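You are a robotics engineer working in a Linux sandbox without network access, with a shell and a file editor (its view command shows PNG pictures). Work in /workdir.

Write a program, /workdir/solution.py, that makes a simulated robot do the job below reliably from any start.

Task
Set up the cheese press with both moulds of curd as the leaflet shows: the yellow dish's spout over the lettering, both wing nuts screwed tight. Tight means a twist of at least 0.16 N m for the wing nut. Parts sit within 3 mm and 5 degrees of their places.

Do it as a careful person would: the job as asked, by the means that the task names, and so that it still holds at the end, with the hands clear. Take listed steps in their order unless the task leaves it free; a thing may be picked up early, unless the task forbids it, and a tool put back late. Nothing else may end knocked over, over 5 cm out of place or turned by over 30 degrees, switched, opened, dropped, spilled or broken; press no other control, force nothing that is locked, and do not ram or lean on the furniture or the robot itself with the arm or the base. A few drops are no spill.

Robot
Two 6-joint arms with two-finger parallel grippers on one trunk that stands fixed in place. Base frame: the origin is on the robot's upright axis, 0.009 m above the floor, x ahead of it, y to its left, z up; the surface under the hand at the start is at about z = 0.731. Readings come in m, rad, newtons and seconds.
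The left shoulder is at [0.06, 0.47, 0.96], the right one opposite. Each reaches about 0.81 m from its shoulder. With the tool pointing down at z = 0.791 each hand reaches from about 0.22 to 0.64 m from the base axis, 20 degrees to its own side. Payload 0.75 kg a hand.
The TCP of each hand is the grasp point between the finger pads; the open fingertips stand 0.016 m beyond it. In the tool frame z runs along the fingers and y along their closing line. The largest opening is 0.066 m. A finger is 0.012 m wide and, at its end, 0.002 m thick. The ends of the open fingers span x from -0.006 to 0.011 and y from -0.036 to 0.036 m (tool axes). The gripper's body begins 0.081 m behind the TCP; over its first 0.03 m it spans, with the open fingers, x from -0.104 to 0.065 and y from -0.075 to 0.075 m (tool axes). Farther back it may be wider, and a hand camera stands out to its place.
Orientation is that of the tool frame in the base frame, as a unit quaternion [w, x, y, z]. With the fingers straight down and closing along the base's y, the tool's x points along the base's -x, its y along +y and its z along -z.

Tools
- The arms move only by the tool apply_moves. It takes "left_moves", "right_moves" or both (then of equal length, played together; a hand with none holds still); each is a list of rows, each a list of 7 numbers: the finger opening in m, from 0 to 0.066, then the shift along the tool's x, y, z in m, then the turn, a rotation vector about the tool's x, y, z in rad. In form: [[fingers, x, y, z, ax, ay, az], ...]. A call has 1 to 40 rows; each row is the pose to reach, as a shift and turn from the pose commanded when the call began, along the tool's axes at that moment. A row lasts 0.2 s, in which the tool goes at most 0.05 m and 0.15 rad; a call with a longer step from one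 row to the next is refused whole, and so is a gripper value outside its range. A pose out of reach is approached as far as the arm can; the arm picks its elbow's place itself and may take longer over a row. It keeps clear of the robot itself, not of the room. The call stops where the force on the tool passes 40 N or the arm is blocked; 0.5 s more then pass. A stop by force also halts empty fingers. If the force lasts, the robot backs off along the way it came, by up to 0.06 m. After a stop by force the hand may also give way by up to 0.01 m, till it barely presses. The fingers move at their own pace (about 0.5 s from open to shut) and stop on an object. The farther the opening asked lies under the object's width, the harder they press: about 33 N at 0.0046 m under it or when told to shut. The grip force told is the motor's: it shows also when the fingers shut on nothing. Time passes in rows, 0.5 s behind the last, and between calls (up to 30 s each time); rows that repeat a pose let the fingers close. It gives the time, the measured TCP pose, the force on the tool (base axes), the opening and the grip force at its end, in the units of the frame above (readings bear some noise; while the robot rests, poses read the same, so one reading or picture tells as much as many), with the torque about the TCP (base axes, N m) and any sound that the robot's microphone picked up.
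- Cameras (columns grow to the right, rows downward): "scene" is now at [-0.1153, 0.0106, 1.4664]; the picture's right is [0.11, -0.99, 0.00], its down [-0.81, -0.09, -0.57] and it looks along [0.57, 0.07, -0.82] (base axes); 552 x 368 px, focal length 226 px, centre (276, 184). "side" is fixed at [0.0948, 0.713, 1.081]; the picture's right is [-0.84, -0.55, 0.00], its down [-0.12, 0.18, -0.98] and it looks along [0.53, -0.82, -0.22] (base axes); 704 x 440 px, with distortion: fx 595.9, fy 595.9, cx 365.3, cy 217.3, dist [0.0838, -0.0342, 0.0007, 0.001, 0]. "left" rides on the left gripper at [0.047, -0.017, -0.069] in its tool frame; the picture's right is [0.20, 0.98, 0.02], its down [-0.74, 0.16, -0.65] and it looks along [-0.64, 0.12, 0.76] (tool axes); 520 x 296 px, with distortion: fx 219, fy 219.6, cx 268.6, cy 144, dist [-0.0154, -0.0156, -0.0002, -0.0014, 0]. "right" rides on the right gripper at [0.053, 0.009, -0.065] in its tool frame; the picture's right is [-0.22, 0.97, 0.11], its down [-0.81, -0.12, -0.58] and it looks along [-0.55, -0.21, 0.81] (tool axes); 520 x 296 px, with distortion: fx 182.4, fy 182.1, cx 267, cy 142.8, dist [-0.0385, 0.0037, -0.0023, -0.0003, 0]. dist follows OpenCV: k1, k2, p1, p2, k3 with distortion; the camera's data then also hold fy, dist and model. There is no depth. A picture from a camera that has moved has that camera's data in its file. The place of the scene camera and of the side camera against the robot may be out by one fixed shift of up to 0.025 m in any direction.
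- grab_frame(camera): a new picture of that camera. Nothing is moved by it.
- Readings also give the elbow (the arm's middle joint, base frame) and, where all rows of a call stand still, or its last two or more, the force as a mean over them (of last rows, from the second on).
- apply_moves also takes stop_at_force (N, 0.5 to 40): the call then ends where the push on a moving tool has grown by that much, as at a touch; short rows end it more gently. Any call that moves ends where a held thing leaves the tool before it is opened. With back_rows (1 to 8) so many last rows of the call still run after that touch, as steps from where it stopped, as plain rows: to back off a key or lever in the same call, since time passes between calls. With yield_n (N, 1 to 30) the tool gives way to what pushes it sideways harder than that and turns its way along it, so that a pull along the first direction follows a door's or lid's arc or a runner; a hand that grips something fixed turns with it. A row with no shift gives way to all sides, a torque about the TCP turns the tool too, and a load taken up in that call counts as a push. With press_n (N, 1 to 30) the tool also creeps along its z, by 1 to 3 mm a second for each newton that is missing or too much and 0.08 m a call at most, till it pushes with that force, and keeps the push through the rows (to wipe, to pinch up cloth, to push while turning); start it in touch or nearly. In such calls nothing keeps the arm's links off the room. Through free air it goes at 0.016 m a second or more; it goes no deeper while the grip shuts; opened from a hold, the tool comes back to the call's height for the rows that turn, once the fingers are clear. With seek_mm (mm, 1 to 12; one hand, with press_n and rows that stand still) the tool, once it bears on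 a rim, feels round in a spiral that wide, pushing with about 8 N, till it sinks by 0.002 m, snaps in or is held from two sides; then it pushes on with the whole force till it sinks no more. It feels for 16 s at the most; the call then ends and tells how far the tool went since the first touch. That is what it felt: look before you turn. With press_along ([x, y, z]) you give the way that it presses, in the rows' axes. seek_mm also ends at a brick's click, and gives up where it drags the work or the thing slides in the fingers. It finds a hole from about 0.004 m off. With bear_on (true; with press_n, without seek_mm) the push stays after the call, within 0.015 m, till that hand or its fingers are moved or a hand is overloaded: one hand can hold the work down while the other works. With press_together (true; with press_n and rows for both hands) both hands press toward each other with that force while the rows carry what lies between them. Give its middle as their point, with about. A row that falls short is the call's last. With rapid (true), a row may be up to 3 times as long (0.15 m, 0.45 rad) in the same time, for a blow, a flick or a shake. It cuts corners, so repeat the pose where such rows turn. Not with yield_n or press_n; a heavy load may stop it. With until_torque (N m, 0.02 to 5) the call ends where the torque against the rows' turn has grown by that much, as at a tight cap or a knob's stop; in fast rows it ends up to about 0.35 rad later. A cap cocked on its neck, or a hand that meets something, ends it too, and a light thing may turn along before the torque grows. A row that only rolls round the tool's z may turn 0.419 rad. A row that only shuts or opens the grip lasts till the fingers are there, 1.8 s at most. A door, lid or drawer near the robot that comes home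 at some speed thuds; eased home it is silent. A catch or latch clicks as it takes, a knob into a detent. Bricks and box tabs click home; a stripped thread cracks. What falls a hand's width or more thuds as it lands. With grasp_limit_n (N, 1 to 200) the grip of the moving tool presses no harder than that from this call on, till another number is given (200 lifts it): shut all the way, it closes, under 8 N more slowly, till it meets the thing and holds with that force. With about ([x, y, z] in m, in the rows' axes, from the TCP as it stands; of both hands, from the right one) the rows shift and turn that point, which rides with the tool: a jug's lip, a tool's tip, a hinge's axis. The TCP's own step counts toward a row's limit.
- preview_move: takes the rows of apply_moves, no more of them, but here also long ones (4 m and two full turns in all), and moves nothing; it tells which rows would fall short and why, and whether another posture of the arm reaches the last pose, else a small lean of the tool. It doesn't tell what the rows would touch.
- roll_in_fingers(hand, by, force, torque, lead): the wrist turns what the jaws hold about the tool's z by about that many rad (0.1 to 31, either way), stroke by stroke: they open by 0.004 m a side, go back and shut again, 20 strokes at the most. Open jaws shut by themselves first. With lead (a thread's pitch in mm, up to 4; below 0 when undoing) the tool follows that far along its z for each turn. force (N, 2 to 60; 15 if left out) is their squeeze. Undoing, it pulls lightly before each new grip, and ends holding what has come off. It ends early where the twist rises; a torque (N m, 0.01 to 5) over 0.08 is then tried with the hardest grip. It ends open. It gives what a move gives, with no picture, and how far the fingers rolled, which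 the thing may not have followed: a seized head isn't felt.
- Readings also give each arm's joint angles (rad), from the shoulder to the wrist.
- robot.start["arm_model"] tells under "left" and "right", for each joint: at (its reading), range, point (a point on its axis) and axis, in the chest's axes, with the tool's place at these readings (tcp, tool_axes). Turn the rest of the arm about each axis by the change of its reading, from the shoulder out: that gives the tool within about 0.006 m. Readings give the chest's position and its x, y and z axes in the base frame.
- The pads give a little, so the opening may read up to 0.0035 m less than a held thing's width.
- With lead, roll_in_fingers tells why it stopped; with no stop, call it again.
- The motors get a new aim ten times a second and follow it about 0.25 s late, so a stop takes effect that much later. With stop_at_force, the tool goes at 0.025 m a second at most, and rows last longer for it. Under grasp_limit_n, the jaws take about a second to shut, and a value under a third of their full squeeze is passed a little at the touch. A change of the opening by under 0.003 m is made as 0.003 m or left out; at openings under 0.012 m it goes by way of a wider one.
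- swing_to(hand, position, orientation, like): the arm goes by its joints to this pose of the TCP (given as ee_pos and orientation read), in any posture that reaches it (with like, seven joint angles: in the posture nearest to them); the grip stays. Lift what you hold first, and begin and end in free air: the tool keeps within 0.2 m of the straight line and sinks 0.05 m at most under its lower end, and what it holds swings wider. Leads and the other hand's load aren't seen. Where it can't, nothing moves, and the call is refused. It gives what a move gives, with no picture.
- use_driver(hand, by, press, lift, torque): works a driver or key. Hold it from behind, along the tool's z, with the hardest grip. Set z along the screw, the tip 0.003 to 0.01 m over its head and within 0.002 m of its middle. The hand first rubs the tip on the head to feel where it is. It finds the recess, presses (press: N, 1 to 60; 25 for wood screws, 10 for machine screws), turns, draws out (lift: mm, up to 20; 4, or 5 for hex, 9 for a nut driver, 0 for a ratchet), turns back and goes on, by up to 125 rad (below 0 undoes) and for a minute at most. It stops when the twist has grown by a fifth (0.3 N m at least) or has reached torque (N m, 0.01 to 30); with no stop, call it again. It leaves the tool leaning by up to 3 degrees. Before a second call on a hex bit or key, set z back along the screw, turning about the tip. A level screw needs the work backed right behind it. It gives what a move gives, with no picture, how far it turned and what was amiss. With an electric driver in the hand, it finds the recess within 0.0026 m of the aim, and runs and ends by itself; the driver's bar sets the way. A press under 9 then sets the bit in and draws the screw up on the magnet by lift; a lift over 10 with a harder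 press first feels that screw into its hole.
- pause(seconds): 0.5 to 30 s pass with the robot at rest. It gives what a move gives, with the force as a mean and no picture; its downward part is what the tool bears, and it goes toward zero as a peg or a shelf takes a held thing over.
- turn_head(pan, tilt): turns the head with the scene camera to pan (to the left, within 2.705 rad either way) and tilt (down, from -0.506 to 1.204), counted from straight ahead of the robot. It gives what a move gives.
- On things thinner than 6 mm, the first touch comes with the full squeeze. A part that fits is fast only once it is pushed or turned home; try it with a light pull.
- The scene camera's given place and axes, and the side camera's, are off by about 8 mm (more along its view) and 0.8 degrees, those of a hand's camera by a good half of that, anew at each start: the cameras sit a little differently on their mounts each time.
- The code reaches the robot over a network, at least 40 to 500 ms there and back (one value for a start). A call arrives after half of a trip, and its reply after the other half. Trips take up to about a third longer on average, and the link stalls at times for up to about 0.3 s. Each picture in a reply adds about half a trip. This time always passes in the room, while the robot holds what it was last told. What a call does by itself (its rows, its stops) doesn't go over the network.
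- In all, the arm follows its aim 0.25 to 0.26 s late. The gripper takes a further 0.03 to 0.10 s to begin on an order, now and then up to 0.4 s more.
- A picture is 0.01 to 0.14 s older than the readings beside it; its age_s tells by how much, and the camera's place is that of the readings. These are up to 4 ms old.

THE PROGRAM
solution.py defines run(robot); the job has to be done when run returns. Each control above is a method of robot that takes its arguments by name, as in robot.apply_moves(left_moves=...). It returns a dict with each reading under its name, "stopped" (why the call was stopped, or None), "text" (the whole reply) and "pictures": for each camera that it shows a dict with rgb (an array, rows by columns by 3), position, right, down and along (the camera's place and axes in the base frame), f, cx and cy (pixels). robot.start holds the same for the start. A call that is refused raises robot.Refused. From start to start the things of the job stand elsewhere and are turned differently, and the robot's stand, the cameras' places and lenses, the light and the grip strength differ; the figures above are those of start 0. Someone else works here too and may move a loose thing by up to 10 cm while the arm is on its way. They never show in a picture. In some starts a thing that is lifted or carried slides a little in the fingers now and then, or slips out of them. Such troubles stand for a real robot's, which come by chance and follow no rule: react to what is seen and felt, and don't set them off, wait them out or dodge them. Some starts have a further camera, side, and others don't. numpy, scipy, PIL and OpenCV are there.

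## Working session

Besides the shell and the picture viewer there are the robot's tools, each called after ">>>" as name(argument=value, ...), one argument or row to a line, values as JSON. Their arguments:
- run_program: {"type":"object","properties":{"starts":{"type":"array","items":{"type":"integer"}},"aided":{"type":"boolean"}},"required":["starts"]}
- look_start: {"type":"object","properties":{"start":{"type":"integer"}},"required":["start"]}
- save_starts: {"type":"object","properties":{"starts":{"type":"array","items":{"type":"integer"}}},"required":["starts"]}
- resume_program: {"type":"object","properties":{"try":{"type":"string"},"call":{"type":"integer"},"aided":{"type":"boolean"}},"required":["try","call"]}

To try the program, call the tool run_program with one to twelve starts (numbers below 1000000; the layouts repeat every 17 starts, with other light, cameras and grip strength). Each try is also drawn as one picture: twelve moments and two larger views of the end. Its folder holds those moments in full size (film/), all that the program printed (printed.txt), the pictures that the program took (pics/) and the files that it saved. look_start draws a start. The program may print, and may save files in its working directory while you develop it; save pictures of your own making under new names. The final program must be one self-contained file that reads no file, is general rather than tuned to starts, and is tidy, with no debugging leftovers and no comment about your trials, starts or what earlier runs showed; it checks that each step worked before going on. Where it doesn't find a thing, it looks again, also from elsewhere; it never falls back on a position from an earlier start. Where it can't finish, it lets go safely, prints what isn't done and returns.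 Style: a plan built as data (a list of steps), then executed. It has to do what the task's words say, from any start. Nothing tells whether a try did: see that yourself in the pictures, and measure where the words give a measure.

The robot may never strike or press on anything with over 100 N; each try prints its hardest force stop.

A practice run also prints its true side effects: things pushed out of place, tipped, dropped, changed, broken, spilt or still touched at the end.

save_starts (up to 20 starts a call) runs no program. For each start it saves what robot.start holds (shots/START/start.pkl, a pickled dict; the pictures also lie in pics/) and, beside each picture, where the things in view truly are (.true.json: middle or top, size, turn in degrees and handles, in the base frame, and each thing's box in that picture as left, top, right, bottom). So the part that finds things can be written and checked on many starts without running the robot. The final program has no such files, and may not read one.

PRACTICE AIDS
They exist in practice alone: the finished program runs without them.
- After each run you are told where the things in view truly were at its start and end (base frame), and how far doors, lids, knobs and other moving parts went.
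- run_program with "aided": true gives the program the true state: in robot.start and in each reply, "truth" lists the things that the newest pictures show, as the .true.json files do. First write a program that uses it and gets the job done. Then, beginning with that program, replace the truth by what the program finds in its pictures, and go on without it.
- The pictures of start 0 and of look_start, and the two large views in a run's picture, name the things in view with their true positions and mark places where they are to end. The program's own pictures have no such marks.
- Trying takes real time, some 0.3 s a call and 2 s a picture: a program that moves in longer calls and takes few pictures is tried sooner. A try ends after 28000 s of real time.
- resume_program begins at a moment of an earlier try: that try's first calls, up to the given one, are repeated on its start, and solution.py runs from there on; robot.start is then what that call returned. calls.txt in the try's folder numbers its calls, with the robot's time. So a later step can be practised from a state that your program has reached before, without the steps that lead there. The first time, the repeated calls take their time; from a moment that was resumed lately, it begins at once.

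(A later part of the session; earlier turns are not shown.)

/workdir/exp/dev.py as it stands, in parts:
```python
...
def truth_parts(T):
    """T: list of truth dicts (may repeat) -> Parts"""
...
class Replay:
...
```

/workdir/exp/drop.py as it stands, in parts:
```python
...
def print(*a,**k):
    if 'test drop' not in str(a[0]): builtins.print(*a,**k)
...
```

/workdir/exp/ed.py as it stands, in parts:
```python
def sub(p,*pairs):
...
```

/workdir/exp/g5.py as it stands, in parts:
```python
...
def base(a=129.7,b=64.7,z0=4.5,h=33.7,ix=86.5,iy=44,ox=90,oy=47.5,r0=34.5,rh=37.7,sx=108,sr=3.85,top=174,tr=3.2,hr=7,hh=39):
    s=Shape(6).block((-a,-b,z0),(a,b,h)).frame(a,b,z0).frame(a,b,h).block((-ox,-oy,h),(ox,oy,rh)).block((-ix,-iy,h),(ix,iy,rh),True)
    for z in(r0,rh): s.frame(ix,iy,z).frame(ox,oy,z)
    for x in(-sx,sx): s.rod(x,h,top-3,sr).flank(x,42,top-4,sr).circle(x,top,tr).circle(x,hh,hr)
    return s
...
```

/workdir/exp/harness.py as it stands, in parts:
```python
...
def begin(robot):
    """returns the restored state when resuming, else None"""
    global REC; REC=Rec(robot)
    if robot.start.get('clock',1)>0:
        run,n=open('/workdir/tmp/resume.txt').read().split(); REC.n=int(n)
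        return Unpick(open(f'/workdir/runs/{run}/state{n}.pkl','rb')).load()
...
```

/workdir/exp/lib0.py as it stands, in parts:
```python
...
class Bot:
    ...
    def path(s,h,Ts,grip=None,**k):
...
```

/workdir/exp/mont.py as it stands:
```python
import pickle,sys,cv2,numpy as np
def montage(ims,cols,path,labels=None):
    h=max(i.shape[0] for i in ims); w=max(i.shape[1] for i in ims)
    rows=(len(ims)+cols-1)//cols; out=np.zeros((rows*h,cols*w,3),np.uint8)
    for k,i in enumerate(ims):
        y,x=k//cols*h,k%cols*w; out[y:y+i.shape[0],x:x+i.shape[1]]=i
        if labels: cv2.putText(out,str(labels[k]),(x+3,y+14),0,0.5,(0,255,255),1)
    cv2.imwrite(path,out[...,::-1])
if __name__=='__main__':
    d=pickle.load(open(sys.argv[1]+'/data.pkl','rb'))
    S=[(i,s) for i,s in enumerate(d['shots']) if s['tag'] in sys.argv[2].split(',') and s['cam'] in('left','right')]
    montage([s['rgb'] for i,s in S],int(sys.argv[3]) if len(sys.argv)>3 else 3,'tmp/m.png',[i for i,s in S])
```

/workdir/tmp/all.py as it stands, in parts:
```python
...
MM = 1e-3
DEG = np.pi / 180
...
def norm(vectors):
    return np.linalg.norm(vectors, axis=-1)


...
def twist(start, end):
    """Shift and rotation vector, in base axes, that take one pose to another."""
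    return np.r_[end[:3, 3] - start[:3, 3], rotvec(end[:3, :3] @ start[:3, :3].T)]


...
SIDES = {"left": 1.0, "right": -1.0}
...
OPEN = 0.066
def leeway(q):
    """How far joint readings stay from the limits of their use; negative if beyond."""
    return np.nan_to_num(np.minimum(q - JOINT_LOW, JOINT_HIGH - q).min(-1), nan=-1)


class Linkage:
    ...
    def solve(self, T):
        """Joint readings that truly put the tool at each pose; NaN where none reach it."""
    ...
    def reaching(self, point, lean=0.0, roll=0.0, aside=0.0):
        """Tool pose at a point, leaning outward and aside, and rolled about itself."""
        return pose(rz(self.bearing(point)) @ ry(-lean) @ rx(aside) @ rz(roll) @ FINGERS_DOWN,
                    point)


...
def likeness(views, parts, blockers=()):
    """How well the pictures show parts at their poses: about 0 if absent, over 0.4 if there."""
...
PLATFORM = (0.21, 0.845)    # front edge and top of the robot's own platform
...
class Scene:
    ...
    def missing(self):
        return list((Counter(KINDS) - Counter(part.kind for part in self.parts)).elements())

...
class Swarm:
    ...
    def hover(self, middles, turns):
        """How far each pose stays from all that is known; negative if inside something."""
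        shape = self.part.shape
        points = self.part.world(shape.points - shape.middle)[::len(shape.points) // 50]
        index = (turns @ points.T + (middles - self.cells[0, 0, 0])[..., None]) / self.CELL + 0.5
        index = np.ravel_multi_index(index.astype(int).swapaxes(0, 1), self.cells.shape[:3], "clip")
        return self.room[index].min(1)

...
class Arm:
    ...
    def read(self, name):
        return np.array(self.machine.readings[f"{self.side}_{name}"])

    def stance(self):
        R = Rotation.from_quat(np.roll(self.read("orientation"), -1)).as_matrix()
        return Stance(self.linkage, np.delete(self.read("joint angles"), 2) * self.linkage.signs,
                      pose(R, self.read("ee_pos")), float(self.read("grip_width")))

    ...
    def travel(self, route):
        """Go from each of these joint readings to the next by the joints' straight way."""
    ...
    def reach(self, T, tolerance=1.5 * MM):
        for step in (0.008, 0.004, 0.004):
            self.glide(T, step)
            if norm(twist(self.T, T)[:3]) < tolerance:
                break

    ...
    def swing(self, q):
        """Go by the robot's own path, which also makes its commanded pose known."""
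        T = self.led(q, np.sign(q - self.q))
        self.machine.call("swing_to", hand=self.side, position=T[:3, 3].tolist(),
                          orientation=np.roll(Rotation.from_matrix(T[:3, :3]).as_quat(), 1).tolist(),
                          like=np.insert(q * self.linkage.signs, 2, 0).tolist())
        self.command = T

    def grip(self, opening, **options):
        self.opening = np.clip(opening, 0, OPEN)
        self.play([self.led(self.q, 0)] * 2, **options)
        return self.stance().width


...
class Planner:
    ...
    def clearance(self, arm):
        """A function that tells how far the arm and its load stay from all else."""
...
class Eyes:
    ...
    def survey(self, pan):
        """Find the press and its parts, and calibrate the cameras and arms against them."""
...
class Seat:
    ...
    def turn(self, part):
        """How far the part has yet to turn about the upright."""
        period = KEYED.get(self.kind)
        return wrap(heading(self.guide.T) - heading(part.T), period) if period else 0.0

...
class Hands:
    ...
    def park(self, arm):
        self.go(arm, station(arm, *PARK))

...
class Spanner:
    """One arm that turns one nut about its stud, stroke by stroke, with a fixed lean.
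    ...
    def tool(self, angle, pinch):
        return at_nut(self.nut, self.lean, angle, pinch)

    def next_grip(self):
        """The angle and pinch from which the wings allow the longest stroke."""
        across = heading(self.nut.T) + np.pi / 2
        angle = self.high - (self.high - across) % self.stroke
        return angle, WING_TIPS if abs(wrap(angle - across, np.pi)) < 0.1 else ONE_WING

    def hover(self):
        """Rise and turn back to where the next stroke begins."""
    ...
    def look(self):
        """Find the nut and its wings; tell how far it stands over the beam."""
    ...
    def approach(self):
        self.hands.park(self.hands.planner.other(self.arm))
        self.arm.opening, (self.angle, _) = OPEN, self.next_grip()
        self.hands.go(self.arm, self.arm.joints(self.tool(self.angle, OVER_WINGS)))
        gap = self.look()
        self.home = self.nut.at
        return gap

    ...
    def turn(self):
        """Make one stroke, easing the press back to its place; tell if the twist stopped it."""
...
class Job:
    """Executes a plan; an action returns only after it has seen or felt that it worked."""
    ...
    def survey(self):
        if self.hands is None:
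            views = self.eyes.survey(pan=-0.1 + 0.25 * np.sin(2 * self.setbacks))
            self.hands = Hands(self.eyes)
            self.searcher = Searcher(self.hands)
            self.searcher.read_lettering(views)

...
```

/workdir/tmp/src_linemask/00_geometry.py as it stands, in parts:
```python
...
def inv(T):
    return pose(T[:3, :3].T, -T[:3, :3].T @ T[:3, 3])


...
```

```bash
cd /workdir && cat src/65_screwing.py src/70_job.py exp/full.py exp/harness.py
```

```text
# ------------------------------------------------------------------- screwing

PITCH = 1.25 * MM
TIGHT = 0.2    # rise of the twist, in N m, at which a stroke ends
SPARE = 15 * DEG    # by how much the arc that the tool needs exceeds one stroke
# Places of the pads at a nut: millimetres out from the stud and up from the nut's foot.
WING_TIPS, ONE_WING, OVER_WINGS = np.array([(0, 16), (17, 15), (0, 36)])


def at_nut(nut, lean, angle, pinch):
    R = rz(angle) @ ry(lean) @ FINGERS_DOWN
    return pose(R, nut.at + rz(angle) @ (np.copysign(pinch[0], lean), 0, pinch[1]) * MM - R @ PAD)


class Spanner:
    """One arm that turns one nut about its stud, stroke by stroke, with a fixed lean.

    An upright tool makes half turns, holding the wings' tips. One that has to lean to
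    reach the stud makes quarter turns, and pinches one wing on every other stroke.
    """

    def __init__(self, hands, nut):
        self.hands, self.eyes, self.scene, self.nut = hands, hands.eyes, hands.scene, nut
        cost, self.arm, self.lean, self.stroke, low = min(self.options(), key=lambda way: way[0])
        if cost >= NEVER:
            raise Setback("no arm can turn the nut")
        self.end, self.high = low + SPARE / 2, low + self.stroke + SPARE
        self.angle = self.home = None

    def options(self):
        angles = np.arange(0, 360, 5) * DEG
        for arm, lean in product(self.hands.arms, np.arange(-55, 56, 5) * DEG):
            beyond = rz(arm.linkage.bearing(self.nut.at))[:, 0] * 8 * MM - 8 * MM * UP
            tools = np.array([shifted(at_nut(self.nut, lean, angle, WING_TIPS), beyond)
                              for angle in angles])
            costs = self.hands.planner.strain(arm, tools, 0.03)
            for index in np.flatnonzero(costs < NEVER):
                balls = np.r_[carried(tools[index], GRIPPER_BALLS),
                              link_balls(arm.linkage, arm.linkage.solve(tools[index]))]
                costs[index] += NEVER * (self.scene.gaps(balls).min() < 0.008)
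            for stroke, toil in ((np.pi, 0), (np.pi / 2, 4)):
                count = round((stroke + SPARE) / angles[1]) + 1
                worst = np.max([np.roll(costs, -index) for index in range(count)], 0)
                yield worst.min() + toil, arm, lean, stroke, angles[worst.argmin()]

    def tool(self, angle, pinch):
        return at_nut(self.nut, self.lean, angle, pinch)

    def next_grip(self):
        """The angle and pinch from which the wings allow the longest stroke."""
        across = heading(self.nut.T) + np.pi / 2
        angle = self.high - (self.high - across) % self.stroke
        return angle, WING_TIPS if abs(wrap(angle - across, np.pi)) < 0.1 else ONE_WING

    def hover(self):
        """Rise and turn back to where the next stroke begins."""
        angle, _ = self.next_grip()
        tools = line(self.arm.T, self.tool(self.angle, OVER_WINGS), 0.01, 0.1)
        tools += [self.tool(between, OVER_WINGS) for between in
                  np.linspace(self.angle, angle, int(abs(angle - self.angle) / 0.13) + 2)[1:]]
        self.arm.follow(self.arm.joints(np.array(tools)))
        self.angle = angle

    def look(self):
        """Find the nut and its wings; tell how far it stands over the beam."""
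        nut, scene = self.nut, self.scene
        nut.T = before = pose(righted(nut.T), nut.at)
        guesses = [nut.T @ pose(rz(angle * DEG)) for angle in range(30, 180, 30)]
        seen, found = self.eyes.locate(self.arm, nut, ON_STUD, guesses), nut.T
        if seen < 0.4:
            nut.T = before
            if self.eyes.inspect([self.arm], nut) < 0.2:
                scene.lose(nut)
            raise Setback("lost sight of the nut")
        scene.move_press(shifted(scene.base.T, twist(before, found)[:3] * (1, 1, 0)))
        nut.T = found
        self.eyes.inspect([self.arm], nut)
        return scene.seated["beam", 0].local(nut.at)[2] - BEAM_TOP * MM

    def approach(self):
        self.hands.park(self.hands.planner.other(self.arm))
        self.arm.opening, (self.angle, _) = OPEN, self.next_grip()
        self.hands.go(self.arm, self.arm.joints(self.tool(self.angle, OVER_WINGS)))
        gap = self.look()
        self.home = self.nut.at
        return gap

    def take(self):
        """Grip the wings; tell whether the fingers have met them."""
        angle, pinch = self.next_grip()
        if abs(angle - self.angle) > SPARE:
            self.hover()
        self.angle = angle
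        self.arm.reach(self.tool(angle, pinch), 3.5 * MM)
        return self.arm.grip(0) > MM

    def turn(self):
        """Make one stroke, easing the press back to its place; tell if the twist stopped it."""
        arm, nut, start, by = self.arm, self.nut, self.arm.T, self.angle - self.end
        drift = np.clip(0.7 * (self.home - nut.at), -2.5 * MM, 2.5 * MM)
        drift[2] = -PITCH * by / (2 * np.pi)
        tools = [shifted(turned(start, rz(-share * by), nut.at), share * drift)
                 for share in np.linspace(0, 1, int(by / 0.1) + 2)[1:]]
        try:
            arm.follow(arm.joints(np.array(tools)), free=False, until_torque=TIGHT)
            resisted = False
        except Stopped as stop:
            resisted = "torque" in str(stop)
        by = np.pi / 2 - wrap(heading(arm.T) - heading(start) + np.pi / 2)
        self.angle -= by
        nut.T = nut.T @ pose(rz(-by))
        return resisted

    def wings(self):
        return heading(self.nut.T) - heading(self.scene.base.T)

    def tighten(self):
        """Turn the nut till it is down on the beam and has withstood three strokes running."""
        down = max(6.5 * MM, self.approach() - 3.5 * MM)
        withstood = []    # for each such stroke, whether the twist ended it
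        for _ in range(50):
            gripped, start, wings = self.take(), self.angle, self.wings()
            felt = gripped and self.turn()
            stroke = start - self.angle
            self.arm.grip(OPEN)
            self.hover()
            gap = self.look()
            lag = abs(wrap(stroke + self.wings() - wings, np.pi))
            if stroke - lag > 25 * DEG:
                withstood.clear()
            if felt or lag > 15 * DEG:
                withstood.append(felt)
            if gap < down and len(withstood) >= 3 and any(withstood):
                return
        raise Setback("the nut does not get tight")
# ------------------------------------------------------------------------ job

ATTEMPTS = 12
LEFT, MIDDLE, RIGHT = -1, 0, 1


@dataclass(frozen=True)
class Step:
    words: str
    action: str
    place: tuple = ()


def build_plan():
    def on_both_sides(words, action, kind):
        return [Step(words.format(name), action, (kind, side))
                for name, side in (("left", LEFT), ("right", RIGHT))]

    return [
        Step("find the press and its parts", "survey"),
        Step("put the dish on the base, spout over the lettering", "seat", ("dish", MIDDLE)),
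        *on_both_sides("stand the {} mould in the dish", "seat", "mould"),
        *on_both_sides("put a follower on the {} curd", "seat", "follower"),
        Step("lower the beam over the studs", "seat", ("beam", MIDDLE)),
        *on_both_sides("put a wing nut on the {} stud", "seat", "nut"),
        *on_both_sides("screw the {} wing nut tight", "tighten", "nut"),
        Step("take the hands away", "withdraw"),
    ]


class Job:
    """Executes a plan; an action returns only after it has seen or felt that it worked."""

    def __init__(self, robot):
        machine = Machine(robot)
        self.eyes = Eyes(machine, [Arm(machine, side) for side in SIDES])
        self.hands = self.searcher = None
        self.done, self.failures = set(), Counter()
        self.setbacks = 0    # since the last step that worked

    def survey(self):
        if self.hands is None:
            views = self.eyes.survey(pan=-0.1 + 0.25 * np.sin(2 * self.setbacks))
            self.hands = Hands(self.eyes)
            self.searcher = Searcher(self.hands)
            self.searcher.read_lettering(views)

    def seat(self, kind, side):
        self.searcher.take_stock(thorough=self.setbacks > 0)
        self.hands.fit(kind, side)

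    def tighten(self, kind, side):
        self.searcher.take_stock(thorough=self.setbacks > 0)
        Spanner(self.hands, self.hands.scene.seated[kind, side]).tighten()

    def withdraw(self):
        self.hands.park_both()

    def pending(self, plan):
        return [step for step in plan if step not in self.done
                or step.place and step.place not in self.hands.scene.seated]

    def attempt(self, step):
        try:
            getattr(self, step.action)(*step.place)
        except (Setback, ValueError, cv2.error) as setback:
            print(f"Could not {step.words}: {setback}.")
            self.failures[step] += 1
            self.setbacks += 1
            if self.hands:
                self.hands.recover()
        else:
            self.done.add(step)
            self.setbacks = 0

    def execute(self, plan):
        while (steps := self.pending(plan)) and self.failures[steps[0]] < ATTEMPTS:
            self.attempt(steps[0])
        if steps and self.hands:
            with suppress(Setback):
                self.withdraw()
        return steps


def run(robot):
    undone = Job(robot).execute(build_plan())
    if undone:
        print("Not done:", "; ".join(step.words for step in undone))
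    else:
        print("The press is set up and both wing nuts are tight.")
def run(robot):
    J=begin(robot); trace(); J=J or Job(REC); t0=time.time()
    att=Job.attempt
    def attempt(s,step):
        note(REC.n,'#### ',step.words,'clock',s.eyes.machine.readings['clock'],'cpu %.0f real %.0f'%(time.process_time(),time.time()-t0)); att(s,step); dump(s,f'state{REC.n}.pkl')
    Job.attempt=attempt
    rec=Hands.recover
    def recover(s):
        import traceback,sys; e=sys.exc_info()[1]; note(REC.n,'SETBACK',repr(e),[f'{f.name}:{f.lineno}' for f in traceback.extract_tb(e.__traceback__) if f.name!='f'][2:]); rec(s)
    Hands.recover=recover
    turn=Spanner.turn; look=Spanner.look
    def tturn(s):
        a=s.angle; w=s.arm.stance().width*1e3; r=turn(s); note(REC.n,'turn %s lean %.0f w %.1f by %.0f'%(s.arm.side,s.lean/DEG,w,(a-s.angle)/DEG),r); return r
    def tlook(s):
        g=look(s); t=truth('nut'); b=truth('base') or truth('beam')
        if t and b: t=min(t,key=lambda t:norm(t[0]-s.nut.at)); note(REC.n,'gap %.1f'%(g*1e3),t[0],'rel %d'%((t[1]-b[0][1])%180))
        else: note(REC.n,'gap %.1f rel %d'%(g*1e3,(heading(s.nut.T)-heading(s.scene.base.T))/DEG%180))
        return g
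    Spanner.turn=tturn; Spanner.look=tlook
    lose=Scene.lose
    Scene.lose=lambda s,p:(note(REC.n,'LOST',p.kind,p.at*1e3),lose(s,p))
    conf=Searcher.look_for
    def tconf(s,kind,o):
        n=len(s.scene.parts); conf(s,kind,o)
        for p in s.scene.parts[n:]: note(REC.n,'FOUND',p.kind,p.spot(*MID[p.kind])*1e3,round(tilt(p.T)/DEG),'press',s.scene.base.local(p.middle)*1e3)
    Searcher.look_for=tconf
    gs=Swarm.guesses
    def tgs(s,*a):
        r=gs(s,*a); k=s.part.kind; known=[p.spot(*MID[k]) for p in s.scene.parts if p.kind==k]; t=[t for t in truth(k) if all(norm(c-t[0])>.02 for c in known)]
        note(REC.n,'SEARCH',k,len(s.views),[(int(norm(p.spot(*MID[k])-t[0][0])*1e3) if t else None,round(tilt(p.T)/DEG),round(likeness(s.views[:3 if a else 9],[p],s.scene.parts),2)) for p in r[:1]],t)
        for i,v in enumerate(s.views[:3]): snap(v,r[:1],'s%d'%i)
        return r
    Swarm.guesses=tgs
    if DROP:
        rng=np.random.default_rng(int(abs(REC.start['left_ee_pos'][0]+REC.start['left_force'][0])*1e5)+DROP); trav=Arm.travel; last=Counter()
        def travel(s,route):
            if s.load and s.load.kind in DROPS and last[s.load.kind]<=2*sum(k==s.load.kind for k,_ in J.hands.scene.seated)+(rng.random()<.4):
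                last[s.load.kind]+=1; L=np.r_[0,np.cumsum(norm(np.diff(route,axis=0)*LEVERS))]; d=rng.uniform(.05,.9)*L[-1]
                trav(s,[*np.array(route)[L<d],np.array([np.interp(d,L,c) for c in np.array(route).T])]); note(REC.n,'DROP',s.load.kind,J.hands.scene.base.local(s.load.at)*1e3)
                with suppress(Setback): s.grip(s.stance().width+.012)
                raise Stopped('test drop')
            trav(s,route)
        Arm.travel=travel
    let=Scene.lettering
    def tlet(s,v): r=let(s,v); note(REC.n,'lettering %.2f'%r); return r
    Scene.lettering=tlet
    plan=[p for p in build_plan() if p.action not in os.environ.get('SKIP',SKIP)]
    print('undone',[p.words for p in J.execute(plan)][:1]); note(REC.n,'#### end cpu %.0f real %.0f'%(time.process_time(),time.time()-t0))
SKIP=''; DROP=0
import pickle,os,time
np.set_printoptions(precision=1,suppress=True,linewidth=200,legacy='1.25')
NAMES={'whey dish':'dish','filled curd mould':'mould','wooden follower':'follower','press beam':'beam','wing nut':'nut','cheese press base':'base','press parts board':'board'}
MID=dict(dish=(0,-14.75,12),mould=(0,0,35),follower=(0,0,25),beam=(0,0,10),nut=(0,0,12),base=(0,0,87),board=(0,0,-2))
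class Rec:
    def __init__(s,robot): s.r=robot; s.n=0; s.start=robot.start; s.Refused=robot.Refused; s.truth=robot.start.get('truth'); s.log=open('log.txt','w'); s.tape=open('tape.pkl','wb'); s.keep(s.start)
    def keep(s,r): pickle.dump((s.n,dict(r,pictures={c:{k:v for k,v in p.items() if k!='rgb'} for c,p in (r.get('pictures') or {}).items()})),s.tape); s.tape.flush()
    def __getattr__(s,name):
        def f(**k):
            s.n+=1; r=getattr(s.r,name)(**k); s.truth=r.get('truth',s.truth); s.keep(r)
            if name!='grab_frame':
                h=k.get('hand') or ('left' if 'left_moves' in k else 'right')
                print(s.n,name,h,{a:(len(b) if 'moves' in a else b) for a,b in k.items() if a not in('hand','like','orientation','position')},*[r.get(a) for a in('clock','stopped',h+'_ee_pos',h+'_force',h+'_moment',h+'_grip_width',h+'_grasp_force')],[l for l in r['text'].split('\n') if not l.startswith(('left','right','chest','head','clock'))],file=s.log,flush=True)
            return r
        return f
class Pick(pickle.Pickler):
    def persistent_id(s,o):
        if isinstance(o,Rec): return 'robot'
        if (isinstance(o,type) or type(o).__name__=='function') and globals().get(o.__name__) is o and o.__module__==Rec.__module__: return o.__name__
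        if isinstance(o,Shape): return ('shape',[k for k in SHAPES if SHAPES[k] is o][0])
class Unpick(pickle.Unpickler):
    def persistent_load(s,i): return REC if i=='robot' else SHAPES[i[1]] if isinstance(i,tuple) else globals()[i]
def dump(o,path):
    with open(path,'wb') as f: Pick(f).dump(o)
def checkpoint(state):
    dump(state,f'state{REC.n}.pkl'); print('checkpoint',REC.n)
def begin(robot):
    """returns the restored state when resuming, else None"""
    global REC; REC=Rec(robot)
    if robot.start.get('clock',1)>0:
        run,n=open('/workdir/tmp/resume.txt').read().split(); REC.n=int(n)
        return Unpick(open(f'/workdir/runs/{run}/state{n}.pkl','rb')).load()
def truth(kind): return [(t['centre'],t['yaw'],t['tilt']) for t in REC.truth or [] if NAMES.get(t['name'])==kind]
def draw(view,parts,z=2,gam=0.8):
    im=cv2.resize((255*(view.image/255)**gam).astype(np.uint8),None,fx=z,fy=z,interpolation=cv2.INTER_CUBIC)
    for p in parts:
        L,uv,t,w=view.outline(p,parts)
        for u,tt in zip(uv,t):
            a=((u+.5)*z-.5)*16; cv2.line(im,tuple((a-tt*10).astype(int).tolist()),tuple((a+tt*10).astype(int).tolist()),(0,255,255),1,cv2.LINE_AA,4)
    return im
def snap(view,parts,name=''): cv2.imwrite(f'v{REC.n:04d}{name}.jpg',draw(view,parts)[...,::-1])
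def trace():
    """print and snap what the eyes fit"""
    import builtins; F=open('trace.txt','w'); globals()['note']=print=lambda *a,**k:builtins.print(*a,file=F,flush=True)
    LAST=[]; old_view=Eyes.view
    def view(s,arm): v=old_view(s,arm); LAST.append(v); return v
    Eyes.view=view
    def tr(p):
        t=truth(p.kind); c=p.spot(*MID[p.kind])
        if not t: return 'no truth'
        t=min(t,key=lambda t:norm(t[0]-c)); b=truth('base'); o=f'err {(c-t[0])*1e3} tilt {tilt(p.T)/DEG:.1f}/{t[2]}'
        return o
    def wrapf(cls,name,after):
        old=getattr(cls,name)
        def f(s,*a,**k):
            r=old(s,*a,**k); after(s,r,*a,**k); return r
        setattr(cls,name,f)
    def loc(s,r,arm,part,*a,**k):
        print(REC.n,'locate',part.kind,round(r,2),tr(part),'w %.1f'%(arm.stance().width*1e3),('pad',part.local(apply(arm.T,PAD))*1e3) if arm.load else '',flush=True); snap(LAST[-1],[part]); LAST.clear()
    def ins(s,r,arms,part,*a,**k):
        b=s.scene.base; print(REC.n,'inspect',part.kind,round(r,2),b.local(part.at)*1e3,'%.1f'%(wrap(heading(part.T)-heading(b.T),np.pi)/DEG),tr(part),'| base',tr(b).split(' tilt')[0],flush=True)
        for i,v in enumerate(LAST[-len(arms):]): snap(v,list({part,*s.scene.seated.values()}),'ab'[i])
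        LAST.clear()
    wrapf(Eyes,'locate',loc); wrapf(Eyes,'inspect',ins)
    wrapf(Planner,'transfer',lambda s,t,part,*a:print(REC.n,'== transfer',part.kind,t.arm.side,'pad',apply(t.grasp.T,PAD)*1e3,'lean %.0f cant %.0f cost %.1f'%(180-tilt(t.tool)/DEG,np.arcsin(t.tool[2,1])/DEG,t.cost),'' if t.stopover is None else t.stopover[:3,3]*1e3,flush=True))
```

```bash
cd /workdir && ls runs | tail -12; grep -a "####" runs/036_start62/trace.txt | cut -c1-150; ls runs/036_start62 | grep state | tr '\n' ' '; cat exp/c1.py; cat exp/ed.py; cat build.py
```

```text
035_start56
035_start57
036_start58
036_start59
036_start60
036_start61
036_start62
036_start63
036_start64
036_start65
036_start66
036_start67
0 ####  find the press and its parts clock 0.0 cpu 0 real 0
62 ####  put the dish on the base, spout over the lettering clock 79.5 cpu 65 real 326
119 ####  stand the left mould in the dish clock 211.1 cpu 73 real 451
164 ####  stand the right mould in the dish clock 307.1 cpu 79 real 560
192 ####  put a follower on the left curd clock 365.7 cpu 85 real 634
226 ####  put a follower on the right curd clock 437.6 cpu 89 real 706
257 ####  lower the beam over the studs clock 511.0 cpu 94 real 779
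291 ####  put a wing nut on the left stud clock 584.8 cpu 101 real 852
320 ####  put a wing nut on the right stud clock 636.7 cpu 106 real 906
348 ####  screw the left wing nut tight clock 697.6 cpu 110 real 971
507 ####  screw the right wing nut tight clock 1041.9 cpu 127 real 1367
595 ####  take the hands away clock 1282.6 cpu 141 real 1631
597 #### end cpu 141 real 1635
state119.pkl state164.pkl state192.pkl state226.pkl state257.pkl state291.pkl state320.pkl state348.pkl state507.pkl state595.pkl state597.pkl state62.pkl """c1.py RUN n0 n1: replay, print command against reading"""
from dev import *
import dev,io,contextlib
run,n0,n1=sys.argv[1],int(sys.argv[2]),int(sys.argv[3]); old=Arm.play; O=sys.stdout
def play(s,c,**k):
    try: old(s,c,**k)
    finally:
        d=twist(s.stance().reading,s.command)
        if n0<=dev.REC.n<=n1: print(dev.REC.n,s.side,len(c),(d[:3]*1e3).round(),(d[3:]/DEG).round(1),'trim',(s.trim*1e3).round(),'fr',(s.friction*1e3).round(),file=O)
Arm.play=play
L=[l for l in open(f'/workdir/runs/{run}/trace.txt') if '####' in l]
for l,m in zip(L,L[1:]):
    if int(m.split()[0])>n0 and int(l.split()[0])<n1:
        J=restore(run,int(l.split()[0])); step=[p for p in build_plan() if p.words in l][0]
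        with contextlib.redirect_stdout(io.StringIO()): J.attempt(step)
def sub(p,*pairs):
    import glob
    p=glob.glob('/workdir/src/'+p+'*')[0] if p[0].isdigit() else p
    s=open(p).read()
    for a,b in zip(pairs[::2],pairs[1::2]):
        if isinstance(a,tuple): i=s.index(a[0]); a=s[i:s.index(a[1],i) if a[1] else None]
        assert a in s,(p,a); s=s.replace(a,b)
    open(p,'w').write(s)
"""build.py [extra files...]: concatenates src/*.py (+ extras, for experiments) into solution.py"""
import sys,glob
text=''.join(open(f).read().rstrip('\n')+'\n\n\n' for f in sorted(glob.glob('/workdir/src/*.py'))+sys.argv[1:]).rstrip('\n')+'\n'
compile(text,'solution.py','exec'); open('/workdir/solution.py','w').write(text); print(text.count('\n'),'lines')
```

```bash
cd /workdir && cat > exp/e40.py <<'EOF'
def run(robot):
    J=begin(robot); H=J.hands; nut=H.scene.seated['nut',-1]
    S=Spanner(H,nut); arm=S.arm
    def sw(tag):
        T=arm.T; c=arm.machine.readings['clock']
        try: arm.swing(arm.q); r=[l for l in arm.machine.readings['text'].split('\n') if not l.startswith(('left','right','chest','head','clock'))]
        except Setback as e: r=repr(e)
        d=twist(T,arm.T); print(tag,r,'dt %.1f'%(arm.machine.readings['clock']-c),d[:3]*1e3,d[3:]/DEG,'w %.1f'%(arm.stance().width*1e3),arm.read('grasp_force'))
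    S.approach(); sw('hover')
    for i in range(2):
        angle,pinch=S.next_grip(); S.angle=angle; arm.reach(S.tool(angle,pinch),3.5*MM); sw('around')
        arm.grip(0); sw('gripped'); print('felt',S.turn()); sw('stopped')
        arm.grip(OPEN); S.hover(); print('trim',arm.trim*1e3); S.look()
    # row that falls short near the body
    H.park(arm)
    m=SIDES[arm.side]
    for p in ((0.2,0.37*m,0.96),(0.133,0.37*m,0.924)):
        q=arm.linkage.solve(arm.linkage.reaching(np.array(p),-20*DEG)); print('q',q*10,leeway(q))
        try: arm.travel([arm.q,q])
        except Setback as e: print(e)
        print('miss',(q-arm.q)*1e3,[l for l in arm.machine.readings['text'].split('\n') if not l.startswith(('left','right','chest','head','clock'))]); sw('body')
EOF
python build.py exp/harness.py exp/e40.py; echo "036_start62 507" > tmp/resume.txt
```

```text
2498 lines
```

>>> resume_program(
  try="036_start62",
  call=507,
  aided=true,
)

```text
start 62: the program ran to its end; ended at 1085 s after 28 calls; force stops 0; side effects: none; picture: runs/037_start62/film.png
truly, at the start (base frame, m): whey dish middle [0.479, 0.184, 0.756], turned -125.0 degrees; filled curd mould middle [0.676, 0.128, 0.778], turned -14.0 degrees; wooden follower middle [0.679, 0.204, 0.768], turned 23.0 degrees; filled curd mould middle [0.369, -0.491, 0.778], turned 145.0 degrees; wooden follower middle [0.477, -0.341, 0.768], turned -26.0 degrees; press beam middle [0.637, -0.167, 0.754], turned 85.0 degrees; wing nut middle [0.567, -0.326, 0.756], turned 51.0 degrees; wing nut middle [0.499, -0.493, 0.756], turned -63.0 degrees; cheese press base middle [0.495, -0.159, 0.827], turned -94.0 degrees; press parts board middle [0.533, -0.162, 0.743], turned -94.0 degrees
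truly, at the end (base frame, m): whey dish middle [0.474, -0.157, 0.789], turned -91.0 degrees; filled curd mould middle [0.489, -0.116, 0.816], turned 169.0 degrees; wooden follower middle [0.489, -0.116, 0.854], turned 53.0 degrees; filled curd mould middle [0.486, -0.197, 0.816], turned 24.0 degrees; wooden follower middle [0.486, -0.196, 0.854], turned -70.0 degrees; press beam middle [0.488, -0.157, 0.887], turned 88.0 degrees; wing nut middle [0.491, -0.054, 0.909], turned -17.0 degrees; wing nut middle [0.485, -0.26, 0.915], turned 105.0 degrees; cheese press base middle [0.488, -0.157, 0.827], turned -92.0 degrees
hover [] dt 1.8 [-0.8 -1.2 -2.5] [-0.3  0.5 -0.8] w 66.1 0.0
around [] dt 0.9 [-0.2 -0.1 -0.5] [-0.   0.1 -0.2] w 66.1 0.1
gripped [] dt 0.9 [-0.1  0.   0. ] [0. 0. 0.] w 48.3 20.2
felt False
stopped [] dt 0.9 [ 0.   0.1 -0. ] [0. 0. 0.] w 31.9 20.1
trim [ 1.5  3.4  4.9 -0.2 -0.8  8.1]
around [] dt 0.9 [-0.1 -0.  -0.1] [-0. -0. -0.] w 66.1 0.1
gripped [] dt 0.9 [0. 0. 0.] [0. 0. 0.] w 48.6 20.1
felt True
stopped [] dt 0.9 [ 0.2 -0.  -0. ] [-0.  -0.   0.1] w 48.6 20.1
trim [ 0.7  1.1  4.8  0.7 -1.   7.1]
q [ 6.1 -3.2 22.9  0.4 15.1 -0.5] 0.5107684740193772
miss [-3.4  4.7 -1.9 -0.3 -0.7 -6.7] []
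body [] dt 0.9 [-0.  0. -0.] [0. 0. 0.] w 65.4 0.0
q [ 9.3 -4.4 25.1  0.4 14.  -0.5] 0.2865964429719168
miss [-9.7  0.2  1.5 -1.3  2.9 -3.2] []
body [] dt 0.9 [ 0.   0.1 -0.1] [-0.  0. -0.] w 65.4 0.1
```

```bash
cd /workdir && grep -a "####\|SETBACK" runs/036_start66/trace.txt | cut -c1-170 | head -30; cat exp/dev.py; cat exp/c2.py exp/c4.py exp/s21.py exp/s22.py
```

```text
0 ####  find the press and its parts clock 0.0 cpu 1 real 0
62 ####  put the dish on the base, spout over the lettering clock 83.9 cpu 65 real 307
94 ####  stand the left mould in the dish clock 165.9 cpu 68 real 380
99 SETBACK Setback('the mould is no longer where it was') ['fit:2010', 'pick:1901']
99 ####  stand the left mould in the dish clock 186.9 cpu 69 real 395
207 SETBACK Setback('the mould is no longer where it was') ['fit:2010', 'pick:1901']
207 ####  stand the left mould in the dish clock 673.0 cpu 192 real 843
254 ####  stand the right mould in the dish clock 818.4 cpu 217 real 985
285 ####  put a follower on the left curd clock 874.9 cpu 221 real 1045
318 ####  put a follower on the right curd clock 947.0 cpu 225 real 1112
351 ####  lower the beam over the studs clock 1020.4 cpu 229 real 1186
365 SETBACK Setback("out of the right arm's reach") ['fit:2012', 'insert:1975', 'glide:1327', 'joints:1290']
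371 ####  lower the beam over the studs clock 1072.3 cpu 234 real 1234
382 SETBACK Stopped('the right arm was stopped: stopped in row 7 (right hand): the held thing left the tool; the commanded pose is now the measured one') ['fit:2010', 'pi
385 ####  lower the beam over the studs clock 1100.4 cpu 238 real 1257
412 SETBACK Setback('the beam sits too awkwardly in the fingers') ['fit:2012', 'insert:1974', 'carry:1944']
419 ####  lower the beam over the studs clock 1197.0 cpu 270 real 1373
568 SETBACK Setback('the beam does not go in') ['fit:2012', 'insert:1984']
577 ####  lower the beam over the studs clock 1485.6 cpu 288 real 1663
590 SETBACK Setback('the fingers missed the beam') ['fit:2010', 'pick:1907']
592 ####  lower the beam over the studs clock 1517.8 cpu 291 real 1692
605 SETBACK Setback('the fingers missed the beam') ['fit:2010', 'pick:1907']
607 ####  lower the beam over the studs clock 1550.7 cpu 296 real 1724
640 SETBACK Setback('the fingers missed the beam') ['fit:2010', 'pick:1907']
642 ####  lower the beam over the studs clock 1682.0 cpu 326 real 1833
647 SETBACK Setback('the beam is no longer where it was') ['fit:2010', 'pick:1901']
647 ####  lower the beam over the studs clock 1697.1 cpu 330 real 1846
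676 SETBACK Setback('apply_moves was refused: row 1 steps farther than a row can; nothing moved') ['fit:2010', 'pick:1905', 'grip:1370', 'play:1305', 'call:1241']
677 ####  lower the beam over the studs clock 1790.0 cpu 358 real 1931
690 SETBACK Setback('the fingers missed the beam') ['fit:2010', 'pick:1907']
"""offline helpers: load src into this namespace"""
import glob,pickle,time,sys,os
sys.path.insert(0,'/workdir/exp')
from mont import montage
exec(compile(''.join(open(f).read() for f in sorted(glob.glob('/workdir/src/*.py'))),'/workdir/tmp/all.py','exec'))
open('/workdir/tmp/all.py','w').write(''.join(open(f).read() for f in sorted(glob.glob('/workdir/src/*.py'))))
np.set_printoptions(precision=2,suppress=True,linewidth=170,legacy='1.25')
NAMES={'whey dish':'dish','filled curd mould':'mould','wooden follower':'follower','press beam':'beam','wing nut':'nut','cheese press base':'base','press parts board':'board'}
MID=dict(dish=(0,-14.75,12),mould=(0,0,35),follower=(0,0,25),beam=(0,0,10),nut=(0,0,12),base=(0,0,87),board=(0,0,-2))
def draw(view,parts,z=1,gam=0.8,mask=True):
    im=(255*(view.image/255)**gam).astype(np.uint8)
    if mask: im[view.clear==0]=im[view.clear==0]*0.7+(0,0,70)
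    im=cv2.resize(im,None,fx=z,fy=z,interpolation=cv2.INTER_CUBIC)
    for p in parts:
        L,uv,t,w=view.outline(p,parts)
        for u,tt in zip(uv,t):
            a=((u+.5)*z-.5)*16; cv2.line(im,tuple((a-tt*10).astype(int).tolist()),tuple((a+tt*10).astype(int).tolist()),(0,255,255),1,cv2.LINE_AA,4)
    return im
def stance_of(r,h,link):
    w,x,y,z=r[h+'_orientation']
    return Stance(link,np.delete(r[h+'_joint angles'],2)*link.signs,pose(Rotation.from_quat([x,y,z,w]).as_matrix(),r[h+'_ee_pos']),r[h+'_grip_width'])
def truth_parts(T):
    """T: list of truth dicts (may repeat) -> Parts"""
    out=[];seen=[]
    b=[t for t in T if t['name']=='press parts board']; g=Gauge(b[0]['size'][0]/.9 if b else .96)
    for t in T:
        if t['name'] not in NAMES: continue
        k=NAMES[t['name']]; c=np.array(t['centre'])
        if any(k==a and norm(c-d)<.01 for a,d in seen): continue
        seen.append((k,c)); R=rz(t['yaw']*DEG); p=Part(k,pose(R,c-R@np.array(MID[k])*MM*g.scale),g); p.t=t; out.append(p)
    return out
exec(open('/workdir/exp/harness.py').read().split('def draw')[0])
np.set_printoptions(precision=2)
class Replay:
    class Refused(Exception): pass
    def __init__(s,run):
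        s.dir=glob.glob('/workdir/runs/'+run)[0]; f=open(s.dir+'/tape.pkl','rb'); s.tape={}
        while True:
            try: n,r=pickle.load(f); s.tape[n]=r
            except EOFError: break
        s.n=s.n0=min(s.tape); s.start=s.tape[s.n]
        files=sorted((f for f in glob.glob(s.dir+'/pics/*.png') if not os.path.basename(f).startswith('000_')),key=lambda f:int(os.path.basename(f).split('_')[0]))
        shots=[n for n in sorted(s.tape) if n>s.n0 and s.tape[n]['pictures']]; s.files=dict(zip(shots,files[-len(shots):]))
    def reply(s,n):
        r=s.tape[n]
        return dict(r,pictures={c:dict(p,rgb=cv2.imread(s.files[n])[...,::-1]) for c,p in r['pictures'].items()}) if n in s.files else r
    def __getattr__(s,name):
        if name.startswith("__"): raise AttributeError(name)
        def f(**k): s.n+=1; return s.reply(s.n)
        return f
def restore(run,n):
    global REC; REC=Replay(run); REC.n=n; return Unpick(open(f'{REC.dir}/state{n}.pkl','rb')).load()
def views_at(H,ns):
    """hand views taken at these call numbers of the restored run"""
    E=getattr(H,'eyes',H); out=[]
    for n in ns:
        [E.machine.readings.update(REC.tape[k]) for k in sorted(REC.tape) if k<n]; REC.n=n-1; cam=list(REC.tape[n]['pictures'])[0]; E.machine.robot=REC
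        out.append(E.view([a for a in E.arms if a.side==cam][0]))
    return out
"""c2.py RUN...: joint misses at the end of travel"""
from dev import *
import dev,io,contextlib
old=Arm.travel; O=sys.stdout; M=[]
def travel(s,r):
    old(s,r); M.append((round(np.abs(r[-1]-s.q).max()*1e3),round(np.abs(s.trim).max()*1e3),dev.REC.n))
Arm.travel=travel
for run in sys.argv[1:]:
  L=[l for l in open(f'/workdir/runs/{run}/trace.txt') if '####' in l]; M=[]
  for l,m in zip(L[1:],L[2:]):
    if 'screw' in l: continue
    J=restore(run,int(l.split()[0])); step=[p for p in build_plan() if p.words in l][0]
    with contextlib.redirect_stdout(io.StringIO()): J.attempt(step)
  print(run,len(M),sorted(M)[::-1][:6],'trim',sorted(m[1] for m in M)[::-1][:6])
from dev import *
import dev
for run in sorted(sum((glob.glob(f'/workdir/runs/{a}*') for a in sys.argv[1:]),[])):
    F=sorted(glob.glob(run+'/state*.pkl'),key=lambda f:int(f.split('state')[-1][:-4])); n=int(F[0].split('state')[-1][:-4])
    try: J=restore(run.split('/')[-1],n); S=J.hands.scene
    except Exception as e: print(run,repr(e)[:50]); continue
    T=[t for k in range(1,n+1) for t in dev.REC.tape[k].get('truth',[])]; P=truth_parts(T)
    b=[p for p in P if p.kind=='board'][0]; lf=[t for t in T if t['name']=='leaflet']
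    print(run[-11:],((S.board.at-b.at)*1e3).round(),round(S.gauge.scale-b.gauge.scale,3),S.missing(),((S.leaflet.at-lf[0]['centre'])*1e3).round() if lf else '')
"""s21.py RUN...: replay the survey up to the searches; keep the views"""
from dev import *
import dev
class Done(Exception): pass
for run in sys.argv[1:]:
    if os.path.exists(f'/workdir/tmp/sv_{run}.pkl'): continue
    dev.REC=R=Replay(run); J=Job(R)
    def search(s,kind,views,area,*a):
        V=[copy(v) for v in views]
        for v in V: v.__dict__.pop('field',None); v.image=v.image.round().astype(np.uint8)
        dump((V,s,[t for n in range(1,R.n+1) for t in R.tape[n].get('truth',[])]),f'/workdir/tmp/sv_{run}.pkl'); raise Done
    Scene.search=search
    try: J.survey()
    except Done: pass
    except Exception as e: print(run,repr(e))
"""s22.py RUN: rank of the true nuts in the sweep"""
from dev import *
import dev
for run in sys.argv[1:]:
    V,S,T=Unpick(open(f'/workdir/tmp/sv_{run}.pkl','rb')).load()
    for v in V: v.image=v.image.astype(np.float32)
    TP=truth_parts(T)
    for kind in KINDS[:-2]: S.parts+=filter(None,[S.search(kind,V,S.area())])
    off=S.base.at-[p for p in TP if p.kind=='base'][0].at; print(run,'off',off*1e3,len(S.parts))
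    sw=Sweep([v.without(S.things) for v in V],S.area(),S.floor,2.5*MM)
    poses=[Part('nut',pose(rz(a*DEG)),S.gauge) for a in range(0,180,12)]; sc=np.max([sw.scores(p) for p in poses],0)
    G=list(sw.best(poses,30))
    for p in TP:
        if p.kind=='nut':
            q=Part('nut',shifted(p.T,off),S.gauge); d=[norm((g.at-q.at)[:2]) for g in G]; adjust(V,[q],[anchor(q,LOOSE)],FINE,S.parts)
            print(p.at,'rank',np.argmin(d),min(d),'score',sc[norm(sw.ground[...,:2]-q.at[:2])<.006].max(),'like',likeness(V,[q],S.parts),[round(likeness([v],[q],S.parts),2) for v in V if len(v.outline(q)[0])>8])
    print([(g.at[:2].round(2).tolist(),round(float(sc[norm(sw.ground[...,:2]-g.at[:2])<.002].max()),2)) for g in G[:10]])
    cv2.imwrite('/workdir/tmp/m.png',cv2.resize(np.vstack([(sc.T*500).clip(0,255),norm(sw.field(2)).T*300]).clip(0,255).astype(np.uint8),None,fx=2,fy=2))
```

```bash
cd /workdir/exp && python - <<'EOF'
from ed import sub
sub('40','''                self.command = self.stance().reading
                raise Stopped''','''                self.steady()
                raise Stopped''',
'''        if free:
            miss = 0.25 * (path[-1] - self.q)
            self.trim = np.clip(self.trim + miss, -0.02, 0.02)
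            self.friction = np.clip(self.friction + miss * sense, 0, 2 * self.FRICTION)
''','''        miss = path[-1] - self.q
        if free:
            change = 0.25 * miss.clip(-0.02, 0.02)
            self.trim = np.clip(self.trim + change, -0.02, 0.02)
            self.friction = np.clip(self.friction + change * sense, 0, 2 * self.FRICTION)
        if np.abs(miss).max() > (0.03 if free else 0.1):
            self.steady()
''',
'''    def grip(self''','''    def steady(self):
        """Make the commanded pose known again after a move that was stopped or fell short."""
        self.command = self.stance().reading
        with suppress(Setback):
            self.swing(self.q)

    def grip(self''')
sub('45','''        q, gap = arm.linkage.solve(cameras @ inv(arm.linkage.mount)), self.clearance(arm)
''','''        cameras = cameras[(cameras @ inv(arm.linkage.mount))[:, 0, 3] > PLATFORM[0]]
        q, gap = arm.linkage.solve(cameras @ inv(arm.linkage.mount)), self.clearance(arm)
''')
EOF
cat > s23.py <<'EOF'
"""s23.py RUN...: replay the whole survey with the present code, print errors"""
from dev import *
import dev
for run in sorted(sum((glob.glob(f'/workdir/runs/{a}*') for a in sys.argv[1:]),[])):
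    run=run.split('/')[-1]; dev.REC=R=Replay(run)
    if R.n: continue
    J=Job(R); t=time.process_time()
    try: V=J.eyes.survey(-0.1)
    except Exception as e: print(run,repr(e)); continue
    S=J.eyes.scene; P=truth_parts([t for n in range(1,R.n+1) for t in R.tape[n].get('truth',[])])
    off=S.base.at-[p for p in P if p.kind=='base'][0].at; o=[]
    for p in [S.board,*S.parts[1:]]:
        d=min(norm(p.at-off-q.at) for q in P if q.kind==p.kind); o.append(f'{p.kind[:2]} {d*1e3:.0f}'+('!!' if d>.006 else '')+f'/{likeness(V,[p],S.parts)*100:.0f}')
    print(run,' '.join(o),S.missing(),'%.0fs'%(time.process_time()-t),flush=True)
EOF
python s23.py 036_start58 & python s23.py 036_start61; wait
```

```text
036_start58 bo 1/95 di 4/76 be 1/89 mo 1/74 mo 4/70 fo 3/85 fo 4/79 nu 3/63 nu 1/51 [] 47s
036_start61 bo 155!!/64 di 1/75 be 1/86 mo 1/70 mo 13!!/69 fo 1/78 fo 1/74 nu 1/58 ['nut'] 48s
```

```bash
cd /workdir && grep -a "beam" runs/036_start58/trace.txt | cut -c1-170 | head -40; echo; grep -a "beam" runs/032_start39/trace.txt | cut -c1-170 | head -12
```

```text
301 ####  lower the beam over the studs clock 612.5 cpu 119 real 864
302 == transfer beam left pad [76.6  0.  13.5] lean 30 cant -21 cost 23.6 
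305 locate beam 0.61 err [-0.2 56.6  1.2] tilt 0.2/0 w 44.1 
305 SETBACK Setback('the beam has shifted') ['fit:2010', 'pick:1903']
306 ####  lower the beam over the studs clock 631.8 cpu 123 real 880
308 == transfer beam right pad [76.6  0.  14.1] lean 42 cant 21 cost 26.4 
310 locate beam 0.77 err [-0.4 52.6  1.2] tilt 0.3/0 w 43.3 
314 locate beam 0.79 err [-0.2 50.1  1.5] tilt 0.6/0 w 43.3 
318 locate beam 0.78 err [-0.9 40.  -0.3] tilt 5.4/18 w 30.0 ('pad', array([-69.7,   1.1,  20.1]))
320 locate beam 0.75 err [-4.3 34.6  0.4] tilt 1.8/18 w 30.0 ('pad', array([-66.9,   1.3,  20.3]))
325 inspect beam 0.72 [  4.4   6.7 188.4] -0.5 err [-2.2 31.9  0.6] tilt 18.2/19 | base err [-3.4  7.9  0.5]
328 inspect beam 0.67 [  4.1  -0.5 177. ] 0.3 err [-2.5 29.5  1.1] tilt 1.1/1 | base err [-2.8  8.3  0.4]
331 inspect beam 0.68 [  1.3  -1.  177.8] 0.2 err [-2.6 28.8  1.2] tilt 0.6/0 | base err [-2.9  7.8  0.8]
334 inspect beam 0.68 [  0.5   1.7 175.3] -0.5 err [-1.8 28.6  1.4] tilt 1.2/2 | base err [-2.4  8.8  0.4]
337 inspect beam 0.7 [  0.8   1.2 184.3] -0.1 err [-3.  26.9  1.3] tilt 1.0/1 | base err [-3.2  8.5  0.6]
340 inspect beam 0.69 [  0.4  -0.4 178.2] 0.1 err [-2.5 28.   1.1] tilt 0.3/1 | base err [-2.6  9.1  0.3]
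343 inspect beam 0.7 [ -3.8   2.2 175.1] -0.7 err [-1.9 28.7  1.8] tilt 0.7/2 | base err [-2.4  7.9  0.9]
346 inspect beam 0.74 [ -4.7   4.3 186.4] -0.7 err [-2.  28.9  1.8] tilt 1.1/1 | base err [-3.   7.5  1.1]
349 inspect beam 0.69 [  3.6   1.4 178.4] -0.3 err [-2.4 27.6  1.4] tilt 0.4/1 | base err [-2.8  8.7  0.3]
353 inspect beam 0.69 [  0.1  -1.2 178.4] 0.2 err [-2.5 26.9  1.1] tilt 0.3/1 | base err [-2.9  8.9  0. ]
356 inspect beam 0.71 [ -8.6   2.5 174.9] -0.4 err [-1.9 31.3  2.1] tilt 0.9/2 | base err [-2.6  6.   1.5]
359 inspect beam 0.74 [ -7.9   1.1 188.3] 0.0 err [-2.7 31.4  1.9] tilt 0.7/1 | base err [-3.   6.6  1.4]
362 inspect beam 0.67 [  0.3   1.7 179.7] -0.4 err [-2.2 31.9  1.8] tilt 0.4/1 | base err [-3.   6.   1.6]
365 inspect beam 0.25 [  2.2   3.4 162.8] -3.9 err [ 0.7 32.1  5.5] tilt 4.9/12 | base err [-3.   6.8  0.4]
365 locate beam 0.69 err [-2.4 31.  -1.9] tilt 10.3/12 w 30.0 ('pad', array([-64.1,   0.3,  22. ]))
365 inspect beam 0.68 [  6.1   0.2 153.5] -0.3 err [-2.6 30.4 -3.2] tilt 12.2/12 | base err [-2.7  7.1  0.8]
368 inspect beam 0.67 [  5.6   2.5 165.3] -0.8 err [-1.7 30.3 -3.8] tilt 12.3/12 | base err [-2.9  6.6  0.9]
371 inspect beam 0.66 [  0.8  -1.1 178.5] 0.0 err [-2.3 30.1  1.3] tilt 0.6/1 | base err [-2.6  7.7  0.2]
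374 inspect beam 0.66 [ -4.8   1.3 174.1] -0.0 err [-1.9 31.3  1.4] tilt 0.8/1 | base err [-3.   5.7  1.4]
377 inspect beam 0.64 [ -5.3   0.5 186.4] 0.3 err [-3.2 31.6  1. ] tilt 0.8/1 | base err [-3.5  5.6  1.3]
380 inspect beam 0.63 [  3.9  -1.5 179.1] -0.1 err [-2.6 31.4  0.8] tilt 0.7/0 | base err [-2.4  8.   0.1]
383 inspect beam 0.62 [  0.3  -1.  178.8] -0.0 err [-3.1 31.7  0.8] tilt 0.0/1 | base err [-2.3  7.9  0.4]
386 inspect beam 0.21 [  0.4   0.6 163.6] -0.0 err [-0.5 33.2  6.3] tilt 2.8/12 | base err [-2.6  8.6  0.5]
386 locate beam 0.52 err [ 0.3 33.8 17.8] tilt 5.0/12 w 30.0 ('pad', array([-64.2,   2.9,  10.8]))
386 inspect beam 0.32 [  0.3   1.9 177.3] 0.1 err [ 0.6 33.7 19.1] tilt 3.0/12 | base err [-2.7  8.8  0.1]
387 SETBACK Setback('the beam does not go in') ['fit:2012', 'insert:1984']
396 ####  lower the beam over the studs clock 778.1 cpu 140 real 1089
398 == transfer beam left pad [0.  0.  9.6] lean 29 cant -8 cost 2.6 
400 locate beam 0.45 err [-3.9 33.1 23.3] tilt 2.8/13 w 44.1 
404 locate beam 0.44 err [-4.7 38.3 20.1] tilt 2.9/13 w 44.1 

232 ####  lower the beam over the studs clock 431.3 cpu 62 real 486
233 == transfer beam right pad [-37.9   0.   12.3] lean 40 cant -16 cost 15.5 
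237 locate beam 0.68 err [-1.5 54.2  0.1] tilt 0.2/0 w 43.2 
240 locate beam 0.59 err [-4.  91.4 -0. ] tilt 0.2/0 w 43.2 
244 locate beam 0.56 err [-3.9 91.8 -2.4] tilt 6.2/15 w 29.5 ('pad', array([-40.3,  -0.9,  14.6]))
246 locate beam 0.57 err [ 1.  93.9 -0.2] tilt 1.6/9 w 29.5 ('pad', array([-41.6,  -0.8,  16.6]))
252 inspect beam 0.42 [  5.5   1.2 188.5] -0.2 err [ 0.9 90.7  1.9] tilt 0.4/10 | base err [ 1.6 -3.1 -0.9]
252 locate beam 0.45 err [ 1.2 90.5  1.7] tilt 2.7/10 w 29.5 ('pad', array([-38.7,  -0.7,  16.8]))
252 inspect beam 0.34 [  4.6   1.4 188.5] -0.4 err [ 1.  90.3  2.1] tilt 0.5/10 | base err [ 1.7 -4.5 -0.7]
256 inspect beam 0.22 [  1.7   1.5 178.3] -0.3 err [ 0.9 90.   1.8] tilt 1.3/10 | base err [ 1.6 -5.4 -0.3]
256 locate beam 0.46 err [ 1.1 90.3  0.8] tilt 2.5/10 w 29.5 ('pad', array([-37.8,  -0.7,  17.2]))
256 inspect beam 0.24 [  1.    2.5 175.4] -0.1 err [ 1.3 90.1 -0.4] tilt 5.9/10 | base err [ 1.8 -6.   0.3]
```

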